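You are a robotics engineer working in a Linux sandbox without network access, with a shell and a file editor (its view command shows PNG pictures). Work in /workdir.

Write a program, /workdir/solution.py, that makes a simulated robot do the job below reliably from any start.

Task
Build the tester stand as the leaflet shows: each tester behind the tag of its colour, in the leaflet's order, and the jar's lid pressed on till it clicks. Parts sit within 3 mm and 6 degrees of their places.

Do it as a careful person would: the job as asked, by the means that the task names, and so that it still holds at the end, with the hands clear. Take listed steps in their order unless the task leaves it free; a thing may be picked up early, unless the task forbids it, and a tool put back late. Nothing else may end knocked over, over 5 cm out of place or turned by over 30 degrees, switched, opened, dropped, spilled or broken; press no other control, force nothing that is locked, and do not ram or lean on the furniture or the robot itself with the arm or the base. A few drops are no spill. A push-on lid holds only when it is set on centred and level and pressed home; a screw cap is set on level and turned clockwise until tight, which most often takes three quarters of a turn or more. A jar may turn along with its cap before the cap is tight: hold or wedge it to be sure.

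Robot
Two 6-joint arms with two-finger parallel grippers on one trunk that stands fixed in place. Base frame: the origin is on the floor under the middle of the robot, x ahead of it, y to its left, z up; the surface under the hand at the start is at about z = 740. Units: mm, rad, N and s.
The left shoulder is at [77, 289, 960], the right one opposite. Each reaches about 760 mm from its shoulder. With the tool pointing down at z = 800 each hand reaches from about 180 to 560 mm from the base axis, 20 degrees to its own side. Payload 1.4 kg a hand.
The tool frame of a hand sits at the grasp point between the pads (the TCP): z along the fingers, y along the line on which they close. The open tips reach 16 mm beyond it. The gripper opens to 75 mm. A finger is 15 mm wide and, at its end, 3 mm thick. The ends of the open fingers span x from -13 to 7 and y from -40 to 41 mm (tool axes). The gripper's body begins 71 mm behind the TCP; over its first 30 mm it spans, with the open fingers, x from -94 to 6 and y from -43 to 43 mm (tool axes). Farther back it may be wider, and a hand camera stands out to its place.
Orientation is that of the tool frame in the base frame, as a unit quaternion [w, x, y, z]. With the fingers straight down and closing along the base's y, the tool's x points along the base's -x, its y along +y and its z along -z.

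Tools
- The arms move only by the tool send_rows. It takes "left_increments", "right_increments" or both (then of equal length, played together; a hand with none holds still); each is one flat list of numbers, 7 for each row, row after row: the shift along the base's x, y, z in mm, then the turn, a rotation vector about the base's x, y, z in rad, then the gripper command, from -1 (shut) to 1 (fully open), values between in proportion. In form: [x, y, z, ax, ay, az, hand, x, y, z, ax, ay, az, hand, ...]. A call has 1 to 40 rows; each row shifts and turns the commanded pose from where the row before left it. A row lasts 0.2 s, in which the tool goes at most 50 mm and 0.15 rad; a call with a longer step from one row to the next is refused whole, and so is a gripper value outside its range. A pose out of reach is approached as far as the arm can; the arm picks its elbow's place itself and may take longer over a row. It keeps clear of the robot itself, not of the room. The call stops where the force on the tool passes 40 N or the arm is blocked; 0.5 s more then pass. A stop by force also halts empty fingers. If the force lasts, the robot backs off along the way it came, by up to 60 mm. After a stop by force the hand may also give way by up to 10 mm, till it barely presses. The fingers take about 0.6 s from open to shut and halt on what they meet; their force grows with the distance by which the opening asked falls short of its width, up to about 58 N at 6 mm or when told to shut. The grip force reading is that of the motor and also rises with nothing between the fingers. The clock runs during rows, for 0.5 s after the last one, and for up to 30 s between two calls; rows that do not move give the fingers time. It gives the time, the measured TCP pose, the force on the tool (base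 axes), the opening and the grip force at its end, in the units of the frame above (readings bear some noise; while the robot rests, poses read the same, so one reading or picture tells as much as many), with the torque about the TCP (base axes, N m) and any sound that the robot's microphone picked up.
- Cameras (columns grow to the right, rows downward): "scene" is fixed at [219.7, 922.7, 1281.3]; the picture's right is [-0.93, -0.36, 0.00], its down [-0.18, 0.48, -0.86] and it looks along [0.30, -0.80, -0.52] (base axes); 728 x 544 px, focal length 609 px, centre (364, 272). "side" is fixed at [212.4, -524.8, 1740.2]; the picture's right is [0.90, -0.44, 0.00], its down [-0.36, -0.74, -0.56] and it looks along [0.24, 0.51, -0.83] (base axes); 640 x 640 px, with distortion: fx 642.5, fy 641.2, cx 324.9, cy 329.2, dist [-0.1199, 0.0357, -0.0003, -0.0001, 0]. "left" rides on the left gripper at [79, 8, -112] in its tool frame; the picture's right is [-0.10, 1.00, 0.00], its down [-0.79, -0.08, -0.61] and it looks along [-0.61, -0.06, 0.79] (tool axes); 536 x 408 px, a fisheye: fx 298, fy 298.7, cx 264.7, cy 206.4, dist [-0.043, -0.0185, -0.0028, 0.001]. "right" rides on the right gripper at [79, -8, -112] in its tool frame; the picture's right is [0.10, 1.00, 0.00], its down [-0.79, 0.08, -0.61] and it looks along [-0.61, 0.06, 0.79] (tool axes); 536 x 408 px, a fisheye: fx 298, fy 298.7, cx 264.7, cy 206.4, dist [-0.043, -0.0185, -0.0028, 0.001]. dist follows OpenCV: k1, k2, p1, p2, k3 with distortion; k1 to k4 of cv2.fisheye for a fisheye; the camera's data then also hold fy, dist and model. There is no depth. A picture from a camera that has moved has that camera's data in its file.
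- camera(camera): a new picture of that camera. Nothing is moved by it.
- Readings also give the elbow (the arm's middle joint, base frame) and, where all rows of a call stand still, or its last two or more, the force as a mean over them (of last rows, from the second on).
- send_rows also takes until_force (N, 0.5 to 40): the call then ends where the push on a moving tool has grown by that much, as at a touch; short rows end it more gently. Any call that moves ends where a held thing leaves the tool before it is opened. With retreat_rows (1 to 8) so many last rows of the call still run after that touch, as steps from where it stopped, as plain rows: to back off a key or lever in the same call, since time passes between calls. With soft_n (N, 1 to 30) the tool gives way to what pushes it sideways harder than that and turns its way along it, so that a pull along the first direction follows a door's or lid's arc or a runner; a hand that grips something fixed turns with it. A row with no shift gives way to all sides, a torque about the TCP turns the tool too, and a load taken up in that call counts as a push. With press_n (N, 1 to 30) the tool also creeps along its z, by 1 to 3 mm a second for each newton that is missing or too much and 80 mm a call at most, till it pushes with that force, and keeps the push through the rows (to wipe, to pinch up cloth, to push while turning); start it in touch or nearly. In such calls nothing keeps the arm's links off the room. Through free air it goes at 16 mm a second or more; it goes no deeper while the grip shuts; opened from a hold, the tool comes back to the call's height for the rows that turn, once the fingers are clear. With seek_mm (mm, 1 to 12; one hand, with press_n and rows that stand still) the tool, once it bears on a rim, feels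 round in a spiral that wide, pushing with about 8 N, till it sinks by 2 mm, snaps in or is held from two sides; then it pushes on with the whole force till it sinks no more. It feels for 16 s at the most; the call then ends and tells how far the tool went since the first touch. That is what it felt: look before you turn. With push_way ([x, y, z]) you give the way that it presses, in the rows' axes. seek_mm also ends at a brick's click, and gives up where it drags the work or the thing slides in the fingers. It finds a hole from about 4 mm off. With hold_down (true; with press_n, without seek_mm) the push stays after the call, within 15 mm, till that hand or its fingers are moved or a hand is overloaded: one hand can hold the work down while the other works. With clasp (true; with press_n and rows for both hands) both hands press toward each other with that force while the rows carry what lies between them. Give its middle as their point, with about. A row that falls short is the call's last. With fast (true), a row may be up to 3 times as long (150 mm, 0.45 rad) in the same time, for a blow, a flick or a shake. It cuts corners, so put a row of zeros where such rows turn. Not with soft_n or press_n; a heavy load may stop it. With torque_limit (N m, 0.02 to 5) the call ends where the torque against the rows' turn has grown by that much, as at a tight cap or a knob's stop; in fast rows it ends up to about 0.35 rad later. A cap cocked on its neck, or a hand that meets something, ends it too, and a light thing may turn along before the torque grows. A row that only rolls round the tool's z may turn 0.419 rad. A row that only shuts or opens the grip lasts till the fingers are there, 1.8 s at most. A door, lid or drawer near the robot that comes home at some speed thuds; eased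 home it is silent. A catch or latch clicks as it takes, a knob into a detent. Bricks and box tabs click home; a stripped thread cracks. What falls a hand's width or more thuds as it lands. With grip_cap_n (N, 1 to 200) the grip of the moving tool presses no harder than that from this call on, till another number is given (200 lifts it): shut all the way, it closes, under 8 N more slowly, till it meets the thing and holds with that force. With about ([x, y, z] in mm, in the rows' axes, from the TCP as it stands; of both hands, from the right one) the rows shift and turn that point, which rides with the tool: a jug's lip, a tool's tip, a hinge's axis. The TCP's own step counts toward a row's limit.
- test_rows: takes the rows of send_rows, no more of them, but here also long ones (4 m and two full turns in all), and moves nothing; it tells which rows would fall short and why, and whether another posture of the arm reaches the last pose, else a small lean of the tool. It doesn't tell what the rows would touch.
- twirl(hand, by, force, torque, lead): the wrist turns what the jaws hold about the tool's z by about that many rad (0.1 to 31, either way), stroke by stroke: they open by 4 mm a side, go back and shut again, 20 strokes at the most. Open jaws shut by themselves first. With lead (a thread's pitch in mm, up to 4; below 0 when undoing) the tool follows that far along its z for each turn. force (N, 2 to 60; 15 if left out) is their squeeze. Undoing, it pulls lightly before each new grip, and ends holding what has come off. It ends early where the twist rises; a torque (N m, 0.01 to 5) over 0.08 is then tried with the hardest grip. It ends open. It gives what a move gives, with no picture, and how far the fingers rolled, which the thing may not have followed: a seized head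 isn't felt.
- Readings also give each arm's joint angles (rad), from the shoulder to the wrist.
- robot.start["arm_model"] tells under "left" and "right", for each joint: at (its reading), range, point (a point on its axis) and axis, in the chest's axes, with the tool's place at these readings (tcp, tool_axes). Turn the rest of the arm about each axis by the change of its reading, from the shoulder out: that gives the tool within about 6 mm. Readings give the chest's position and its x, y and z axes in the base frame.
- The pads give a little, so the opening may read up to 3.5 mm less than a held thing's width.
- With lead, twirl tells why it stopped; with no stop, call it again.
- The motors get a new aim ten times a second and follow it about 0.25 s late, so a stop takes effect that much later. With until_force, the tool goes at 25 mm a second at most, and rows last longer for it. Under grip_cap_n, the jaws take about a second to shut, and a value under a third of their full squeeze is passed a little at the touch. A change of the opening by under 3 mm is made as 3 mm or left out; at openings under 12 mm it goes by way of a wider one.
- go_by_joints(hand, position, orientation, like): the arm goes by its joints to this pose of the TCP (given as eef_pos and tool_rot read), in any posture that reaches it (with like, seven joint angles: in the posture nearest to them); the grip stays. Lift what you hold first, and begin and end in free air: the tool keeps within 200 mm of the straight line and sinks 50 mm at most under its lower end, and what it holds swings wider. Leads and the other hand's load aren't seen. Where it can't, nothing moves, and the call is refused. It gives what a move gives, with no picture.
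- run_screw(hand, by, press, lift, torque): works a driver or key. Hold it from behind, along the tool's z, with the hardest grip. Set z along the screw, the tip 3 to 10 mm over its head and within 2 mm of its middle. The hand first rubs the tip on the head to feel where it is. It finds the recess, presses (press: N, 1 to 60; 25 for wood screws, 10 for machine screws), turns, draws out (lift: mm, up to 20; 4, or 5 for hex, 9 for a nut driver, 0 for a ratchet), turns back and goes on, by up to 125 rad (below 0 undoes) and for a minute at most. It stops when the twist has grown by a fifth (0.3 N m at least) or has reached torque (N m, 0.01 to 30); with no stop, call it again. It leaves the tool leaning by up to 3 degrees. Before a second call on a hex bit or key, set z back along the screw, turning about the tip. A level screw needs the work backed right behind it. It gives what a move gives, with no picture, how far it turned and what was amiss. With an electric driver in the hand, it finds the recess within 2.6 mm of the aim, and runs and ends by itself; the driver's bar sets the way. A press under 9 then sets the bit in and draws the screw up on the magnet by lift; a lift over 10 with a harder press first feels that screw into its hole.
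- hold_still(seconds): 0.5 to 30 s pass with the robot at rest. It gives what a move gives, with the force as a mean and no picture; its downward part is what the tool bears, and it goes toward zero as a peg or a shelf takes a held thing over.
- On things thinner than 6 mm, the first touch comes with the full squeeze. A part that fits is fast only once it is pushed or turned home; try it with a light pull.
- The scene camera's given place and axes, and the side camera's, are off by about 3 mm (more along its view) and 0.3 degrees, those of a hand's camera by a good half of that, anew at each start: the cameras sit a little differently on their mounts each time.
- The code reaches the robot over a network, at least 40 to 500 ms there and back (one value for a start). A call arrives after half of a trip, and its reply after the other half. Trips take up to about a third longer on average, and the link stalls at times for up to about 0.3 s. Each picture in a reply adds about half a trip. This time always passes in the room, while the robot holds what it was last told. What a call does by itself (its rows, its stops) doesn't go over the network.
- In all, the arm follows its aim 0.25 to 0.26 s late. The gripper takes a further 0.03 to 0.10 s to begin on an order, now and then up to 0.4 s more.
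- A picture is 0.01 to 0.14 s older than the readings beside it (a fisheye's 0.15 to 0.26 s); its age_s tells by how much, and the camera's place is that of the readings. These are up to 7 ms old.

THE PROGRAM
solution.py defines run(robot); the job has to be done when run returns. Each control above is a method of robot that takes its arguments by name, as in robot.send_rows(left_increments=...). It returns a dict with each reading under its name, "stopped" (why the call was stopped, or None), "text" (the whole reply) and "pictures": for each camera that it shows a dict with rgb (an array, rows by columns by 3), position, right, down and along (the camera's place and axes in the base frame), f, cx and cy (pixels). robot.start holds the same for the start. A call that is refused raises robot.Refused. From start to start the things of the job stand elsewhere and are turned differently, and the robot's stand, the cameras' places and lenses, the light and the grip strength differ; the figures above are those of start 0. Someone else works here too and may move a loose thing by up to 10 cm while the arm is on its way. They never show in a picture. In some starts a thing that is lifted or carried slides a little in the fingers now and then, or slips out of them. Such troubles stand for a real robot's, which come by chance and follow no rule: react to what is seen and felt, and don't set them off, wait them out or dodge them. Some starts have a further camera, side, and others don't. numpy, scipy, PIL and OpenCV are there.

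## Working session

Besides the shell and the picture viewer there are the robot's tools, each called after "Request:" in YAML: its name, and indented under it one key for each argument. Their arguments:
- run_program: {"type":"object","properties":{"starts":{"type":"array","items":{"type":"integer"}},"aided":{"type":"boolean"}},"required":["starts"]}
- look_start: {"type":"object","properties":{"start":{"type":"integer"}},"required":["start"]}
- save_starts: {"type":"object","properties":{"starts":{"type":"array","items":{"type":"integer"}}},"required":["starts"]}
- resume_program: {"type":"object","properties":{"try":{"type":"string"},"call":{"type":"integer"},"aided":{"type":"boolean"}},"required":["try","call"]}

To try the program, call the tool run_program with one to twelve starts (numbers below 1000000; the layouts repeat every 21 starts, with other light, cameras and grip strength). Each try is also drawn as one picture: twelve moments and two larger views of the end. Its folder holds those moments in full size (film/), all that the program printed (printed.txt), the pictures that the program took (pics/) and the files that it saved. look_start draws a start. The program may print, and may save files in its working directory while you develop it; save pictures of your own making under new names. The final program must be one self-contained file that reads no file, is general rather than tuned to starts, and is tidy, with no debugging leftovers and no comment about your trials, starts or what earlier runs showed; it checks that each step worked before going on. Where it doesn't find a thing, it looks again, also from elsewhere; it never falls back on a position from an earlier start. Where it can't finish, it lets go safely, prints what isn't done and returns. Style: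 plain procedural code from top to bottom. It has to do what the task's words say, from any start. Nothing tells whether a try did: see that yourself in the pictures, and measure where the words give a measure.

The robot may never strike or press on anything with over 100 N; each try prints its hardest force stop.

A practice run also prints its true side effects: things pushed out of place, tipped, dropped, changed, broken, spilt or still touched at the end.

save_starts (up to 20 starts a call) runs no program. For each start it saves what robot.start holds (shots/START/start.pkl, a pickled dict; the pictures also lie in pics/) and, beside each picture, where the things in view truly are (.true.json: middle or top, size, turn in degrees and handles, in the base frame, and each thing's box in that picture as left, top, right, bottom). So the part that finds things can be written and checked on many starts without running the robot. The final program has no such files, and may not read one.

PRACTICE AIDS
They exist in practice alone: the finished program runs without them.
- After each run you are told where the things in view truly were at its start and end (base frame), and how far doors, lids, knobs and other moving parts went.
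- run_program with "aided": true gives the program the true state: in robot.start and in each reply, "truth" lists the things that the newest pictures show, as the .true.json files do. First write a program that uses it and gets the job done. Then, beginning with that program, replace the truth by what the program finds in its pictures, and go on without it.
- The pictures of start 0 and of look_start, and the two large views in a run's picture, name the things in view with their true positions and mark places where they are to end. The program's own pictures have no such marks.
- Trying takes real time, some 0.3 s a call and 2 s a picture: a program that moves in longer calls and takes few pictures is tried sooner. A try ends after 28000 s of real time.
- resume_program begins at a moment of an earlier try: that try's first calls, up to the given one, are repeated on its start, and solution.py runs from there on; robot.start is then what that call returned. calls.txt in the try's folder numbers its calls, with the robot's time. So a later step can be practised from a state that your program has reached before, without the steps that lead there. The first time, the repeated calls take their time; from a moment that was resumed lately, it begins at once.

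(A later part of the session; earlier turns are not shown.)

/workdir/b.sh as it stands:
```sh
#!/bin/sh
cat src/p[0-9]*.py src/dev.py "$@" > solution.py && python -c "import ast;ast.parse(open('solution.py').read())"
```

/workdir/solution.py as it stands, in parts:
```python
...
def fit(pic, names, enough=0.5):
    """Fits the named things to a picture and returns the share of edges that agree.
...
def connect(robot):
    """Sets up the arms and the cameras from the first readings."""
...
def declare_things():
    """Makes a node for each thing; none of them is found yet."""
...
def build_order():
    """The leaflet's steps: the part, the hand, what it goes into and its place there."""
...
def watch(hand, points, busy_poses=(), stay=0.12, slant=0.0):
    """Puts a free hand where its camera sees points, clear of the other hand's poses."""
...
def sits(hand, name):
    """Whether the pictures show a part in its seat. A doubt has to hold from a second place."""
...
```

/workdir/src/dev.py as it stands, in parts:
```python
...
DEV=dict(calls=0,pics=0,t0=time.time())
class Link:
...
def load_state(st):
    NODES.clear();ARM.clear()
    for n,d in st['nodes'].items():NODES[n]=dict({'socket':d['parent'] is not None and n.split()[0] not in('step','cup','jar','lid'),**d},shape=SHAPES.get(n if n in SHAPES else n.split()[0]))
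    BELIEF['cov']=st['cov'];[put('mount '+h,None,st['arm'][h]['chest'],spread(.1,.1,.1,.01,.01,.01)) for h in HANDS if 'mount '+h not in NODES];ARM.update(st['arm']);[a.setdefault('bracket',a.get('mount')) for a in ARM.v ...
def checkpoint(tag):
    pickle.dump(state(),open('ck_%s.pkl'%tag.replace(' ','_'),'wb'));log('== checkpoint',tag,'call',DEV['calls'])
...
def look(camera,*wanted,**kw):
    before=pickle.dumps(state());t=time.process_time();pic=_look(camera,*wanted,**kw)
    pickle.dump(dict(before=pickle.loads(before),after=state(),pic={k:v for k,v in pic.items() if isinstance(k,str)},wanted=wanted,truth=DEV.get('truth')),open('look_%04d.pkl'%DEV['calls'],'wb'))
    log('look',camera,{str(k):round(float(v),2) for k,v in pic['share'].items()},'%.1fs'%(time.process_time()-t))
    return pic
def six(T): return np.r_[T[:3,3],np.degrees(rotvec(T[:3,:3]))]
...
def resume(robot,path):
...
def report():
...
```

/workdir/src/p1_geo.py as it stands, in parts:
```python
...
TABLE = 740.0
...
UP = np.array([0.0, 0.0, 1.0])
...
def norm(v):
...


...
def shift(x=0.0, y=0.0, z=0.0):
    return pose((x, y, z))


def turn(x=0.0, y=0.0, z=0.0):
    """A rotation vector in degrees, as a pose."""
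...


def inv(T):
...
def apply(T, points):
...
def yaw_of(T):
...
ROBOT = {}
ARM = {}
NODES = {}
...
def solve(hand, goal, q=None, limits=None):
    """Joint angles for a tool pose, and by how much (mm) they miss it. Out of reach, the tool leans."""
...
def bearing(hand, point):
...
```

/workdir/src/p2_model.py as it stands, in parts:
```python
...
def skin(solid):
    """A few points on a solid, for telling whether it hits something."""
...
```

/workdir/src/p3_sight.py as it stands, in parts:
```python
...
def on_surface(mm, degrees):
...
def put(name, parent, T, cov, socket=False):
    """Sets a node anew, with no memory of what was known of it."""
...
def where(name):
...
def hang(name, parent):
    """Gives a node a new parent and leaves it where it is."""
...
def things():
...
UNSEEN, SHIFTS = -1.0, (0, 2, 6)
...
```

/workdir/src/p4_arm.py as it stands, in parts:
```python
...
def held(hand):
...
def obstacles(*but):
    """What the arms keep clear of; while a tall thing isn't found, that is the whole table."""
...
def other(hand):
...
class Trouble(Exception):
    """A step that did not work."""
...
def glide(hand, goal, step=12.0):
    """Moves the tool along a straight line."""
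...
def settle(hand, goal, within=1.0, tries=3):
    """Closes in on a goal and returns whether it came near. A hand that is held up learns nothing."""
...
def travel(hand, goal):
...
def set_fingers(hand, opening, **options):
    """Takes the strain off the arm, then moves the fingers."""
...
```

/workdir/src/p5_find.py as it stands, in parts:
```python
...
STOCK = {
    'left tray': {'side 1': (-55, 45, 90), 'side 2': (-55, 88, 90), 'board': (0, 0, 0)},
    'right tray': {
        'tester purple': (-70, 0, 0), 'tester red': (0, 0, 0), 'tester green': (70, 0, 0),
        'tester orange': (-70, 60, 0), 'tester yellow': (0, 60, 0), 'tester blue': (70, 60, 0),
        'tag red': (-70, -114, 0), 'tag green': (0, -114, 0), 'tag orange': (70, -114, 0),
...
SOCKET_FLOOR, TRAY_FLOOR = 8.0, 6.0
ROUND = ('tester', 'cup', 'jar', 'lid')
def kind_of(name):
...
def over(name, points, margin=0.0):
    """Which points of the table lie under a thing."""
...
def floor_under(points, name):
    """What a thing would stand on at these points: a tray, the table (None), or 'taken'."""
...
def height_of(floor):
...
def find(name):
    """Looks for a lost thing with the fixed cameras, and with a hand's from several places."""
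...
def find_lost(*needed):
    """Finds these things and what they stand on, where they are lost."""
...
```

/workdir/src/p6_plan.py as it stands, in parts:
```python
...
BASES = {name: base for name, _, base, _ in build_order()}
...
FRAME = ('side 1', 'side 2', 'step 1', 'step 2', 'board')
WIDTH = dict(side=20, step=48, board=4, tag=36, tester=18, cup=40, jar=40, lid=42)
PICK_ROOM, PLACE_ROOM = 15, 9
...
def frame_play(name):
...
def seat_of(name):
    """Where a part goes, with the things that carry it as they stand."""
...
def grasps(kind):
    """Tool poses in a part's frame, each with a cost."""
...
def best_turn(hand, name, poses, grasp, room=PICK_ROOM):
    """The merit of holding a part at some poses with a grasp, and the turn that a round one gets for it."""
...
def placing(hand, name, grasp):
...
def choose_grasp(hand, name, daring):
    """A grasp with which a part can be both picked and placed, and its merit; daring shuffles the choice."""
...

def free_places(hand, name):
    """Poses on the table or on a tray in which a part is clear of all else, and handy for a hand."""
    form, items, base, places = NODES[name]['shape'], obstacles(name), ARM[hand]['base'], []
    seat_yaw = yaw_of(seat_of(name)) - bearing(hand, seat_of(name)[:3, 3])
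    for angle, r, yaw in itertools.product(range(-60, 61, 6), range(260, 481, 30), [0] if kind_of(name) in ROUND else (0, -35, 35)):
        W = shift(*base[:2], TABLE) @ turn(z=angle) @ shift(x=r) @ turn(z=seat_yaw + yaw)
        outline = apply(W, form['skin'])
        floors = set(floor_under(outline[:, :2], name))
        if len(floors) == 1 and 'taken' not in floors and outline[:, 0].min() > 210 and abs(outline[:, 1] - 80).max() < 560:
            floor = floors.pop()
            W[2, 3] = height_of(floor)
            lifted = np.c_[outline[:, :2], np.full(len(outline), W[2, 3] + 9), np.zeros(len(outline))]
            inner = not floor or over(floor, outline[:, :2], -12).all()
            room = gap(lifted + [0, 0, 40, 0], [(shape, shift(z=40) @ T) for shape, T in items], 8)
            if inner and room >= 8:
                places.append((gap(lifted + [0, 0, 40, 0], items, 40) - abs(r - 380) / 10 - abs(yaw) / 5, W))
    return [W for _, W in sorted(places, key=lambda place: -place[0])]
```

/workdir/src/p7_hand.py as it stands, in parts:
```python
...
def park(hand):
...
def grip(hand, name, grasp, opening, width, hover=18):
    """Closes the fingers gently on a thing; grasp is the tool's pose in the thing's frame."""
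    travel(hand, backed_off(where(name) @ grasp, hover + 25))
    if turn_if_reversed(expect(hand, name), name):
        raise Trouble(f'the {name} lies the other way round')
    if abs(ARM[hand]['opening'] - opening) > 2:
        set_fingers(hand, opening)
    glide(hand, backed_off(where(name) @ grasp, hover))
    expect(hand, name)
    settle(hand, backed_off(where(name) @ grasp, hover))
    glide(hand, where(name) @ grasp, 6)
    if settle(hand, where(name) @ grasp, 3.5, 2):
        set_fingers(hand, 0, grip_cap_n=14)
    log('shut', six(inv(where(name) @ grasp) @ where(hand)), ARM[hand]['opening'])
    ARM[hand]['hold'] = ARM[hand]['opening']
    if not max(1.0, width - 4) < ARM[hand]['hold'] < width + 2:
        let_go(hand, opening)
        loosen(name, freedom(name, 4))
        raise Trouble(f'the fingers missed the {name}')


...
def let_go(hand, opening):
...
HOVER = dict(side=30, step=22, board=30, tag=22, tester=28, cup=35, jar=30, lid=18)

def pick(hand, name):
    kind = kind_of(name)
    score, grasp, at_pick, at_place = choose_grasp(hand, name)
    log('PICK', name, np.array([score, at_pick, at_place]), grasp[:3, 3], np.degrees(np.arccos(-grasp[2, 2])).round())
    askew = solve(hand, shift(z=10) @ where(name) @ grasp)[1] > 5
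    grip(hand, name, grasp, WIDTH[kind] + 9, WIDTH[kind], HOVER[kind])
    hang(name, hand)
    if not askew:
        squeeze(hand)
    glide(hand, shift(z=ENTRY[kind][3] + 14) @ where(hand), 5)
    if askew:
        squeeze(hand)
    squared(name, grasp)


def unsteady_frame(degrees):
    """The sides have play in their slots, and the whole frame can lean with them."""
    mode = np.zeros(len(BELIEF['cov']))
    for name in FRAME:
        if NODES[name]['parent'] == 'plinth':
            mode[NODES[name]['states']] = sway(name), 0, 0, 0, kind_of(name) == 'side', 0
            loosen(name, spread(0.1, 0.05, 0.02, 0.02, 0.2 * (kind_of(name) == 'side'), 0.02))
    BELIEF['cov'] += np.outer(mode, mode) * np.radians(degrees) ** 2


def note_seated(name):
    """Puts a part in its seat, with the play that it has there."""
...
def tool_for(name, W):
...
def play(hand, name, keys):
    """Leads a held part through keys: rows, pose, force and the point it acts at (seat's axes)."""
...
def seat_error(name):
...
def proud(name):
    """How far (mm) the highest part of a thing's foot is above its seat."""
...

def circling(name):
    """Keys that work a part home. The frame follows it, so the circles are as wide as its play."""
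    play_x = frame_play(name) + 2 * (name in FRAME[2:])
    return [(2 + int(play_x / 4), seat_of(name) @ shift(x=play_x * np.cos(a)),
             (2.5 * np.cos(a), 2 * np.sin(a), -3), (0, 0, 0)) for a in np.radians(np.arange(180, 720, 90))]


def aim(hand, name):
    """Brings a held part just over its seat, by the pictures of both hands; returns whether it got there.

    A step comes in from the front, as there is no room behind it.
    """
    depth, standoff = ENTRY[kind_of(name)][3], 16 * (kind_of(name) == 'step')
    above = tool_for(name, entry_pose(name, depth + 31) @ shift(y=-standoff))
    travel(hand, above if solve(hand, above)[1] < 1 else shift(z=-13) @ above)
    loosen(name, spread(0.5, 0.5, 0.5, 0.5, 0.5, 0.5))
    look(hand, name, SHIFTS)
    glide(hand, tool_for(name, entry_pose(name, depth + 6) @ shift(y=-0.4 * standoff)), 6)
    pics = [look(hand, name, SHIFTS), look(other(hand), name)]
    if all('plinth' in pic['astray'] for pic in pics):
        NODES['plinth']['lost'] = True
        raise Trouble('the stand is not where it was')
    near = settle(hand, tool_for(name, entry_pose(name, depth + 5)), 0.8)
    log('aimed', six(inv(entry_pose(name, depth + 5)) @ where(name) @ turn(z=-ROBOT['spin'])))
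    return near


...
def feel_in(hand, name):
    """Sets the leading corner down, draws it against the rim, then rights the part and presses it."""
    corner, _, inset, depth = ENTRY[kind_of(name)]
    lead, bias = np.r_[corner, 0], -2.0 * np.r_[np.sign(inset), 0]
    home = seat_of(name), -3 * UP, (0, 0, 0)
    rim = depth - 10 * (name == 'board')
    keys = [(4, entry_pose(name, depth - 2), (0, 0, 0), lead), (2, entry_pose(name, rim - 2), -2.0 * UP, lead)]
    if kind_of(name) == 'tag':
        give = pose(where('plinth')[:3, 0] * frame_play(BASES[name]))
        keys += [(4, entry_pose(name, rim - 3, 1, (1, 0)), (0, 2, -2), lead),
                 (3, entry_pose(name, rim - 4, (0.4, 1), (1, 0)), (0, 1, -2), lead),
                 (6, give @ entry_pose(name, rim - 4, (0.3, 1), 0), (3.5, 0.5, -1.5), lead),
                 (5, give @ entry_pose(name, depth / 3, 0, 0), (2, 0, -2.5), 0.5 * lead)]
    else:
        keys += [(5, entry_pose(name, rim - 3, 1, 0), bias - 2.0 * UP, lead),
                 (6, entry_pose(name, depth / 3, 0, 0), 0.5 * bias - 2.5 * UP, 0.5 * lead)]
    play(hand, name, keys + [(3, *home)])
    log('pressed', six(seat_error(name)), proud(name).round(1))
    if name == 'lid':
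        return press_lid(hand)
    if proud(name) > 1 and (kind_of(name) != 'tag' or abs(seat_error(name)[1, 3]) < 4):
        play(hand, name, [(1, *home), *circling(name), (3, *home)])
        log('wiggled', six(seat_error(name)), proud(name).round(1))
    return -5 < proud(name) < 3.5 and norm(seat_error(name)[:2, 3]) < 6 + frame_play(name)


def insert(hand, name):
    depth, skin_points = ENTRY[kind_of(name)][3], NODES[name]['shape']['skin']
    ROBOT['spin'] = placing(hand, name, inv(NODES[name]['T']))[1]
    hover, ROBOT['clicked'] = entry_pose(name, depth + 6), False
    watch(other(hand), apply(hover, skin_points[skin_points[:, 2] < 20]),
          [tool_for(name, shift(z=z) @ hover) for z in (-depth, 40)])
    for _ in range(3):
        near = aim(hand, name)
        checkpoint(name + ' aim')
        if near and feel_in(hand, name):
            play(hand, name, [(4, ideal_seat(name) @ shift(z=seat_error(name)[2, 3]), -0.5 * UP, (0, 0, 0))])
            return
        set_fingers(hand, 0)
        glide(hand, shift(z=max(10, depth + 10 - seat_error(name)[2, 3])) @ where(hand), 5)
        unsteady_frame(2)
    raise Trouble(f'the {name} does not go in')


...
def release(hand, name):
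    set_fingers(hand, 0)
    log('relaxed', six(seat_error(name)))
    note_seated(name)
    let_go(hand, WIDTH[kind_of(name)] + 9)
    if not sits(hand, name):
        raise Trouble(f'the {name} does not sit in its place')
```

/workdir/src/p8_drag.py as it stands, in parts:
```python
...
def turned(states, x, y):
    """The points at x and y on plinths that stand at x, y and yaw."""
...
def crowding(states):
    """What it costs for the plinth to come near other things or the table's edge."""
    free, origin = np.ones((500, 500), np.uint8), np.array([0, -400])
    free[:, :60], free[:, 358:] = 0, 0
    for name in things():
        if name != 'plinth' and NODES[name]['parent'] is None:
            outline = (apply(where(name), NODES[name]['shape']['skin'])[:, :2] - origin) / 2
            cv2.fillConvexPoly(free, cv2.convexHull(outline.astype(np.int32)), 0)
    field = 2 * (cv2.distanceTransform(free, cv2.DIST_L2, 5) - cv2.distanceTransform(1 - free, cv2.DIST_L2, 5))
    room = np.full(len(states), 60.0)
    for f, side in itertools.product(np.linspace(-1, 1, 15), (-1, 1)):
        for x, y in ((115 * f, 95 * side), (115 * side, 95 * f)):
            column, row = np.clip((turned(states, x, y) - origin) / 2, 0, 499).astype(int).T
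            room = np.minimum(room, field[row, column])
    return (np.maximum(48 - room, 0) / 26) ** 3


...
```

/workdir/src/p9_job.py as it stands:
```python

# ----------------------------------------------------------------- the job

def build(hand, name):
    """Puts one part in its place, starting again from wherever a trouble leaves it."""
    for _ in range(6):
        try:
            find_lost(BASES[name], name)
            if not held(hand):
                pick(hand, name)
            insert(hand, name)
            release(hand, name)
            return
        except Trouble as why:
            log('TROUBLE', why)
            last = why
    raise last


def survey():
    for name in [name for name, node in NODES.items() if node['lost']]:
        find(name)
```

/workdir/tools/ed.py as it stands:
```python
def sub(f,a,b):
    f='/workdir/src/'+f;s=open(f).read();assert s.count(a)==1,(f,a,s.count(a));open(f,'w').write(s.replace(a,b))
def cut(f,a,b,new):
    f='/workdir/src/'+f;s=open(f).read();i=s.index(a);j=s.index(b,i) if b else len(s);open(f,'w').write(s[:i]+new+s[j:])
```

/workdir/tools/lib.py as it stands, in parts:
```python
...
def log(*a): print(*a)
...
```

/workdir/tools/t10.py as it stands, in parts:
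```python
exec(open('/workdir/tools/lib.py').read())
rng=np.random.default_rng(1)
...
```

```bash
cd /workdir && python - <<'E'
exec(open('/workdir/tools/ed.py').read())
cut('p6_plan.py','def free_places(',None,'''def floor_map(outlines):
    """For each 2 mm of the table, how far (mm) it lies outside these outlines and inside the table's edge."""
    free = np.zeros((640, 500), np.uint8)
    free[10:-10, 60:358] = 1
    for outline in outlines:
        cv2.fillConvexPoly(free, cv2.convexHull(((outline[:, :2] + (0, 560)) / 2).astype(np.int32)), 0)
    return 2 * (cv2.distanceTransform(free, cv2.DIST_L2, 5) - cv2.distanceTransform(1 - free, cv2.DIST_L2, 5))


def room_at(field, points):
    column, row = np.clip((points[:, :2] + (0, 560)) / 2, 0, (499, 639)).astype(int).T
    return field[row, column]


def free_places(hand, name):
    """Poses on the table or a tray that are clear of all else, the handiest for a hand first."""
    solids = [apply(W, skin(solid)) for form, W in obstacles(name)[1:] for solid in form['solids']]
    field = floor_map([solid for solid in solids if solid[:, 2].max() > TABLE + TRAY_FLOOR + 1.5])
    seat_yaw, places = yaw_of(seat_of(name)) - bearing(hand, seat_of(name)[:3, 3]), []
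    yaws = (0,) if kind_of(name) in ROUND else (0, -20, 20, -40, 40)
    for angle, r, yaw in itertools.product(range(-75, 76, 5), range(240, 481, 20), yaws):
        W = shift(*ARM[hand]['base'][:2]) @ turn(z=angle) @ shift(x=r) @ turn(z=seat_yaw + yaw)
        outline = apply(W, NODES[name]['shape']['skin'])
        room = min(room_at(field, outline).min(), outline[:, 0].min() - 200, 45)
        if room > 12:
            W[2, 3] = height_of(floor_under(W[None, :2, 3], name)[0])
            places.append((room - abs(r - 380) / 10 - abs(yaw) / 5 - norm(W[:2, 3] - where(name)[:2, 3]) / 30, W))
    return [W for _, W in sorted(places, key=lambda place: -place[0])]


def choose_relay(hand, name):
    """A hand, a grasp and a place for setting a part down so that the given hand can then use it."""
    picks = [(best_turn(helper, name, [where(name)], grasp), helper, grasp, cost)
             for helper in HANDS for grasp, cost in grasps(kind_of(name))]
    picks.sort(key=lambda pick: pick[3] - pick[0][0])
    options = [(min(at_pick, best_turn(helper, name, [W], grasp)[0]) - cost - k / 10, helper, turn(z=spin) @ grasp, W)
               for (at_pick, spin), helper, grasp, cost in picks[:4] for k, W in enumerate(free_places(hand, name)[:120:3])]
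    if not options:
        raise Trouble(f'there is no room to set the {name} down')
    return max(options, key=lambda option: option[0])[1:]
''')
cut('p8_drag.py','    free, origin = np.ones((500','    return (np.maximum(48','''    field = floor_map([apply(where(name), NODES[name]['shape']['skin']) for name in things()
                       if name != 'plinth' and NODES[name]['parent'] is None])
    room = np.full(len(states), 60.0)
    for f, side in itertools.product(np.linspace(-1, 1, 15), (-1, 1)):
        for x, y in ((115 * f, 95 * side), (115 * side, 95 * f)):
            room = np.minimum(room, room_at(field, turned(states, x, y)))
''')
# ---- handling
sub('p7_hand.py','''    glide(hand, where(name) @ grasp, 6)
    if settle(''','''    glide(hand, where(name) @ grasp, 6)
    if name != 'plinth':
        before=inv(where(name) @ grasp) @ where(hand)
        look(hand, name, SHIFTS[:2])
        log('relook', six(before)[:3], six(inv(where(name) @ grasp) @ where(hand))[:3])
    if settle(''')
cut('p7_hand.py','def pick(','    hang(name, hand)','''def pick(hand, name, grasp):
    kind = kind_of(name)
    log('PICK', hand, name, grasp[:3, 3], np.degrees(np.arccos(-grasp[2, 2])).round())
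    askew = solve(hand, shift(z=10) @ where(name) @ grasp)[1] > 5
    grip(hand, name, grasp, WIDTH[kind] + PICK_ROOM, WIDTH[kind], HOVER[kind])
''')
sub('p7_hand.py','''def unsteady_frame(''','''def set_down(hand, name, W):
    """Stands a held part on the table or a tray, at the pose W."""
    ROBOT['spin'] = best_turn(hand, name, [W], inv(NODES[name]['T']))[1]
    travel(hand, tool_for(name, shift(z=35) @ W))
    look(hand, name, SHIFTS)
    glide(hand, tool_for(name, shift(z=5) @ W), 6)
    settle(hand, tool_for(name, shift(z=5) @ W), 2, 2)
    play(hand, name, [(5, W, -1.5 * UP, (0, 0, 0)), (2, W, -1.5 * UP, (0, 0, 0))])
    set_fingers(hand, 0)
    floor = next((tray for tray in STOCK if W[2, 3] > TABLE and over(tray, W[None, :2, 3])[0]), None)
    W = shift(*where(name)[:2, 3], W[2, 3]) @ turn(z=yaw_of(where(name)))
    put(name, floor, inv(where(floor)) @ W, on_surface(3, 2))
    let_go(hand, WIDTH[kind_of(name)] + PLACE_ROOM)


def take(hand, name, daring):
    """Picks a part up. One that lies awkwardly for its place is first set down elsewhere."""
    grasp, ease = choose_grasp(hand, name, daring)
    log('ease', round(ease, 1))
    if ease < -8 and kind_of(name) in ('step', *ROUND) and NODES[name]['parent'] != BASES[name]:
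        helper, grasp, W = choose_relay(hand, name)
        log('RELAY', helper, six(where(name)), six(W))
        park(other(helper))
        pick(helper, name, grasp)
        set_down(helper, name, W)
        park(other(hand))
        grasp, _ = choose_grasp(hand, name, 0)
    pick(hand, name, grasp)


def unsteady_frame(''')
cut('p7_hand.py','def circling(','def aim(','''def circling(name, push):
    """Keys that work a part home: it is rocked, and drawn round in circles as wide as the frame's play."""
    form, keys = NODES[name]['shape'], []
    play_x, rock = frame_play(name) + 2 * (name in FRAME[2:]), np.minimum(3, 90 / form['high'][1::-1])
    for a in np.radians(np.arange(180, 720, 90)):
        W = seat_of(name) @ shift(x=play_x * np.cos(a)) @ turn(*rock * (np.sin(a), np.cos(a)))
        keys.append((3 + int(play_x / 4), W, (2.5 * np.cos(a), 2 * np.sin(a), -push), (0, 0, 0)))
    return keys


''')
cut('p7_hand.py',"    if proud(name) > 1 and (kind_of",'def insert(','''    for push in (3, 6, 9):
        astray = kind_of(name) == 'tag' and abs(seat_error(name)[1, 3]) > 4
        if astray or proud(name) < (1 if push == 3 else 2.2) or (push > 3 and proud(name) > rim - 2):
            break
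        play(hand, name, [(1, *home), *circling(name, push), (3, *home)])
        log('wiggled', six(seat_error(name)), proud(name).round(1))
    off = abs(seat_error(name)[:2, 3]) - (10 + frame_play(name), 6 if kind_of(name) in ('tag', 'board') else 14)
    return -5 < proud(name) < 3.5 and off.max() < 0


''')
sub('p7_hand.py','let_go(hand, WIDTH[kind_of(name)] + 9)','let_go(hand, WIDTH[kind_of(name)] + PLACE_ROOM)')
sub('p7_hand.py','''    look(hand, name, SHIFTS)
    glide(hand, tool_for(name, entry_pose''','''    before=NODES[name]['T']
    look(hand, name, SHIFTS)
    log('inhand', six(inv(before)@NODES[name]['T']))
    glide(hand, tool_for(name, entry_pose''')
open('/workdir/src/p9_job.py','w').write('''

# ----------------------------------------------------------------- the job

def build(hand, name):
    """Puts one part in its place, starting again from wherever a trouble leaves it."""
    for attempt in range(7):
        try:
            find_lost(BASES[name], name)
            if held(other(hand)) == name:
                set_down(other(hand), name, free_places(hand, name)[0])
            if not held(hand):
                take(hand, name, min(attempt, 3))
            insert(hand, name)
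            release(hand, name)
            return
        except Trouble as why:
            log('TROUBLE', why)
            last = why
            if NODES[name]['lost'] and 'found' in str(why) and attempt > 2:
                break
    raise last


def survey():
    for name in [name for name, node in NODES.items() if node['lost']]:
        find(name)
''')
E
cat > tools/t38.py <<'E'
exec(open('/workdir/tools/lib.py').read())
load_state(pickle.load(open('runs/028_start6/look_0137.pkl','rb'))['after'])
t=time.time();print(choose_grasp('left','step 1',0)[1],time.time()-t)
P=free_places('left','step 1');print(len(P),[six(W).round()[[0,1,2,5]] for W in P[:5]],time.time()-t)
h,g,W=choose_relay('left','step 1');print(h,six(g),six(W),time.time()-t,best_turn(h,'step 1',[where('step 1'),W],g))
put('step 1',None,W,on_surface(1,1));print(choose_grasp('left','step 1',0)[1])
load_state(pickle.load(open('runs/028_start0/ck_tester_purple.pkl','rb')))
for n,h in (('cup','left'),('jar','right'),('lid','right')):
    g,e=choose_grasp(h,n,0);print(n,six(g),e,len(free_places(h,n)))
put('lid',None,shift(480,330,TABLE+6),on_surface(1,1));note_seated('jar');print(choose_grasp('right','lid',0)[1]);t=time.time();h,g,W=choose_relay('right','lid');print(h,six(W),time.time()-t,best_turn(h,'lid',[W],g))
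E
python tools/t38.py
```

```text
-100.0 0.049759864807128906
60 [array([301., 540., 740.,  72.]), array([315., 554., 740.,  72.]), array([315., 554., 740.,  52.]), array([329., 569., 740.,  52.]), array([305., 506., 740.,  67.])] 0.2361619472503662
left [  0.     0.    19.   178.46  -0.   -23.49] [300.54 540.29 740.     0.     0.    72.11] 1.0176959037780762 (-100.0, 0.0)
9.385977402130166
cup [  2.99   0.27  48.   172.39   7.88 -46.19] 6.740055859276232 172
jar [  2.96   0.5   31.   170.93  14.28 -45.8 ] 9.7569689022096 141
lid [  2.    -0.01  18.5  180.    -0.35  -0.  ] 9.397825267504883 137
-79.20687092280106
left [265.47 -54.89 740.     0.     0.   -21.64] 13.263482332229614 (np.float64(9.993588505114493), np.float64(-42.37954411998567))
```

```bash
cd /workdir && python - <<'E'
exec(open('/workdir/tools/ed.py').read())
sub('p6_plan.py','''    seat_yaw, places = yaw_of(seat_of(name)) - bearing(hand, seat_of(name)[:3, 3]), []
    yaws = (0,) if kind_of(name) in ROUND else (0, -20, 20, -40, 40)
    for angle, r, yaw in itertools.product(range(-75, 76, 5), range(240, 481, 20), yaws):
        W = shift(*ARM[hand]['base'][:2]) @ turn(z=angle) @ shift(x=r) @ turn(z=seat_yaw + yaw)
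''','''    yaws, places = (0,) if kind_of(name) in ROUND else range(-180, 180, 15), []
    for angle, r, yaw in itertools.product(range(-75, 76, 5), range(240, 481, 20), yaws):
        W = shift(*ARM[hand]['base'][:2]) @ turn(z=angle) @ shift(x=r) @ turn(z=yaw)
''')
sub('p6_plan.py',' - abs(r - 380) / 10 - abs(yaw) / 5 - norm',' - abs(r - 380) / 10 - norm')
cut('p6_plan.py','def choose_relay(',None,'''def choose_place(helper, hand, name, holds):
    """Where a helper sets a part down so that a hand can take it on, and with which of some grasps."""
    onward = sorted(grasps(kind_of(name)), key=lambda option: option[1] - placing(hand, name, option[0])[0])[:3]
    best = -20.0, None, None
    for W in free_places(hand, name)[:40 if kind_of(name) in ROUND else 600]:
        down, hold = max(((best_turn(helper, name, [W], hold)[0], hold) for hold in holds), key=lambda option: option[0])
        if down > best[0]:
            up = max(best_turn(hand, name, [W], grasp)[0] for grasp, _ in onward)
            best = max(best, (min(down, up), hold, W), key=lambda option: option[0])
        if best[0] > 4:
            break
    if best[1] is None:
        raise Trouble(f'there is no room to set the {name} down')
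    return best[1:]


def choose_relay(hand, name):
    """The helper, the grasp and the place for moving a part that lies awkwardly."""
    picks = [(*best_turn(helper, name, [where(name)], grasp), helper, grasp, cost)
             for helper in HANDS for grasp, cost in grasps(kind_of(name))]
    picks.sort(key=lambda pick: pick[4] - pick[0])
    helper = picks[0][2]
    holds = [turn(z=spin) @ grasp for _, spin, who, grasp, _ in picks[:3] if who == helper]
    return helper, *choose_place(helper, hand, name, holds)
''')
sub('p9_job.py','free_places(hand, name)[0])',"choose_place(other(hand), hand, name, [inv(NODES[name]['T'])])[1])")
E
python tools/t38.py
```

```text
-100.0 0.04300284385681152
410 [array([321., 518., 740., -95.]), array([321., 518., 740.,  85.]), array([ 301.,  540.,  740., -105.]), array([301., 540., 740., -90.]), array([301., 540., 740., -75.])] 0.7656183242797852
left [  0.   0.  19. 180.  -0.  -0.] [305.25 505.57 740.     0.     0.   -80.  ] 1.7346043586730957 (np.float64(9.39849755876793), 0.0)
7.070594699150106
cup [  2.99   0.27  48.   172.39   7.88 -46.19] 6.740055859276232 173
jar [  2.96   0.5   31.   170.93  14.28 -45.8 ] 9.7569689022096 139
lid [  2.    -0.01  18.5  180.    -0.35  -0.  ] 9.397825267504883 136
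-79.20687092280106
left [354.67 -93.54 740.     0.     0.    35.  ] 2.3880343437194824 (np.float64(9.99872041627446), np.float64(-92.26389053092207))
```

```bash
cd /workdir && cat > src/p9_job.py <<'E'


# ----------------------------------------------------------------- the job

def put_aside(holder, hand):
    """Sets down what one hand holds, where a hand can take it again."""
    name = held(holder)
    set_down(holder, name, choose_place(holder, hand, name, [inv(NODES[name]['T'])])[1])


def build(hand, name):
    """Puts one part in its place, starting again from wherever a trouble leaves it."""
    for attempt in range(8):
        find_lost(BASES[name], name)
        try:
            if held(other(hand)):
                put_aside(other(hand), hand)
            if not held(hand):
                take(hand, name, min(attempt, 3))
            insert(hand, name)
            release(hand, name)
            return
        except Trouble as why:
            log('TROUBLE', why)
            last = why
    raise last


def survey():
    for name in [name for name, node in NODES.items() if node['lost']]:
        find(name)


def inspect():
    """Looks over the finished stand, and puts right the loose parts that have left their places."""
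    points = apply(where('plinth'), list(itertools.product((-84, 0, 84), (-40, 45), (40, 100))))
    for hand in HANDS:
        watch(hand, points, stay=0)
    unsteady_frame(2)
    pics = [look(hand) for hand in HANDS]
    for name, hand, _, _ in build_order():
        if kind_of(name) in ('tag', 'tester', 'cup'):
            seen = max(fit(pic, [name]) for pic in pics)
            log('inspect', name, round(seen, 2))
            if seen < 0.5 and not sits(hand, name):
                build(hand, name)


def withdraw():
    """Sets down whatever is still held and takes the hands clear."""
    for hand in HANDS:
        try:
            if held(hand):
                put_aside(hand, hand)
            park(hand)
        except Trouble as why:
            print(f'The {hand} hand could not be taken clear: {why}.')


def run(robot):
    connect(robot)
    declare_things()
    left_to_do = ['plinth', *BASES, 'last check']
    try:
        survey()
        bring_plinth()
        left_to_do.remove('plinth')
        for name, hand, _, _ in build_order():
            build(hand, name)
            left_to_do.remove(name)
        inspect()
        print('The tester stand is built.')
    except (Trouble, robot.Refused) as why:
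        print(f'Stopped, as {why}. Not done: {", ".join(left_to_do)}.')
    withdraw()
E
cat >> src/dev.py <<'E'
_build,_survey,_bring,_run=build,survey,bring_plinth,run
def build(hand,name):_build(hand,name);checkpoint(name)
def survey():_survey();report();checkpoint('found')
def bring_plinth():_bring();checkpoint('dragged')
def run(robot):
    DEV['start truth']=robot.start.get('truth')
    try:_run(Link(robot));log('END')
    except Exception:
        import traceback;log('CRASH',traceback.format_exc());print('crash')
def go_on(robot,path,first):
    resume(robot,path);names=list(BASES)
    try:
        for name,hand,_,_ in build_order()[names.index(first):]:build(hand,name)
        inspect();print('built')
    except Trouble as e:log('GAVE UP',e);print('gave up',e)
    withdraw()
E
cat > tr.sh <<'E'
#!/bin/sh
# tr.sh RUN : troubles of a batch
grep -HE "TROUBLE|!!|RELAY|CRASH${2:+|$2}" runs/$1_*/log.txt | sed -E 's/runs.[0-9]+_start//; s/.log.txt:\[([0-9]+) [0-9]+s\]/ \1/; s/TROUBLE//; s/  +/ /g; s/([0-9]\.[0-9])[0-9]+/\1/g' | cut -c1-120 | awk '{k=$1" "$3$4$5$6$7; if(k!=p)print; p=k}'
E
chmod +x tr.sh; ./b.sh; grep -n "^def \|^class " solution.py | awk '{print $2}' | sed 's/(.*//' | sort | uniq -d; python -m pyflakes solution.py 2>/dev/null | head
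```

```text
bring_plinth
build
look
run
send
survey
```

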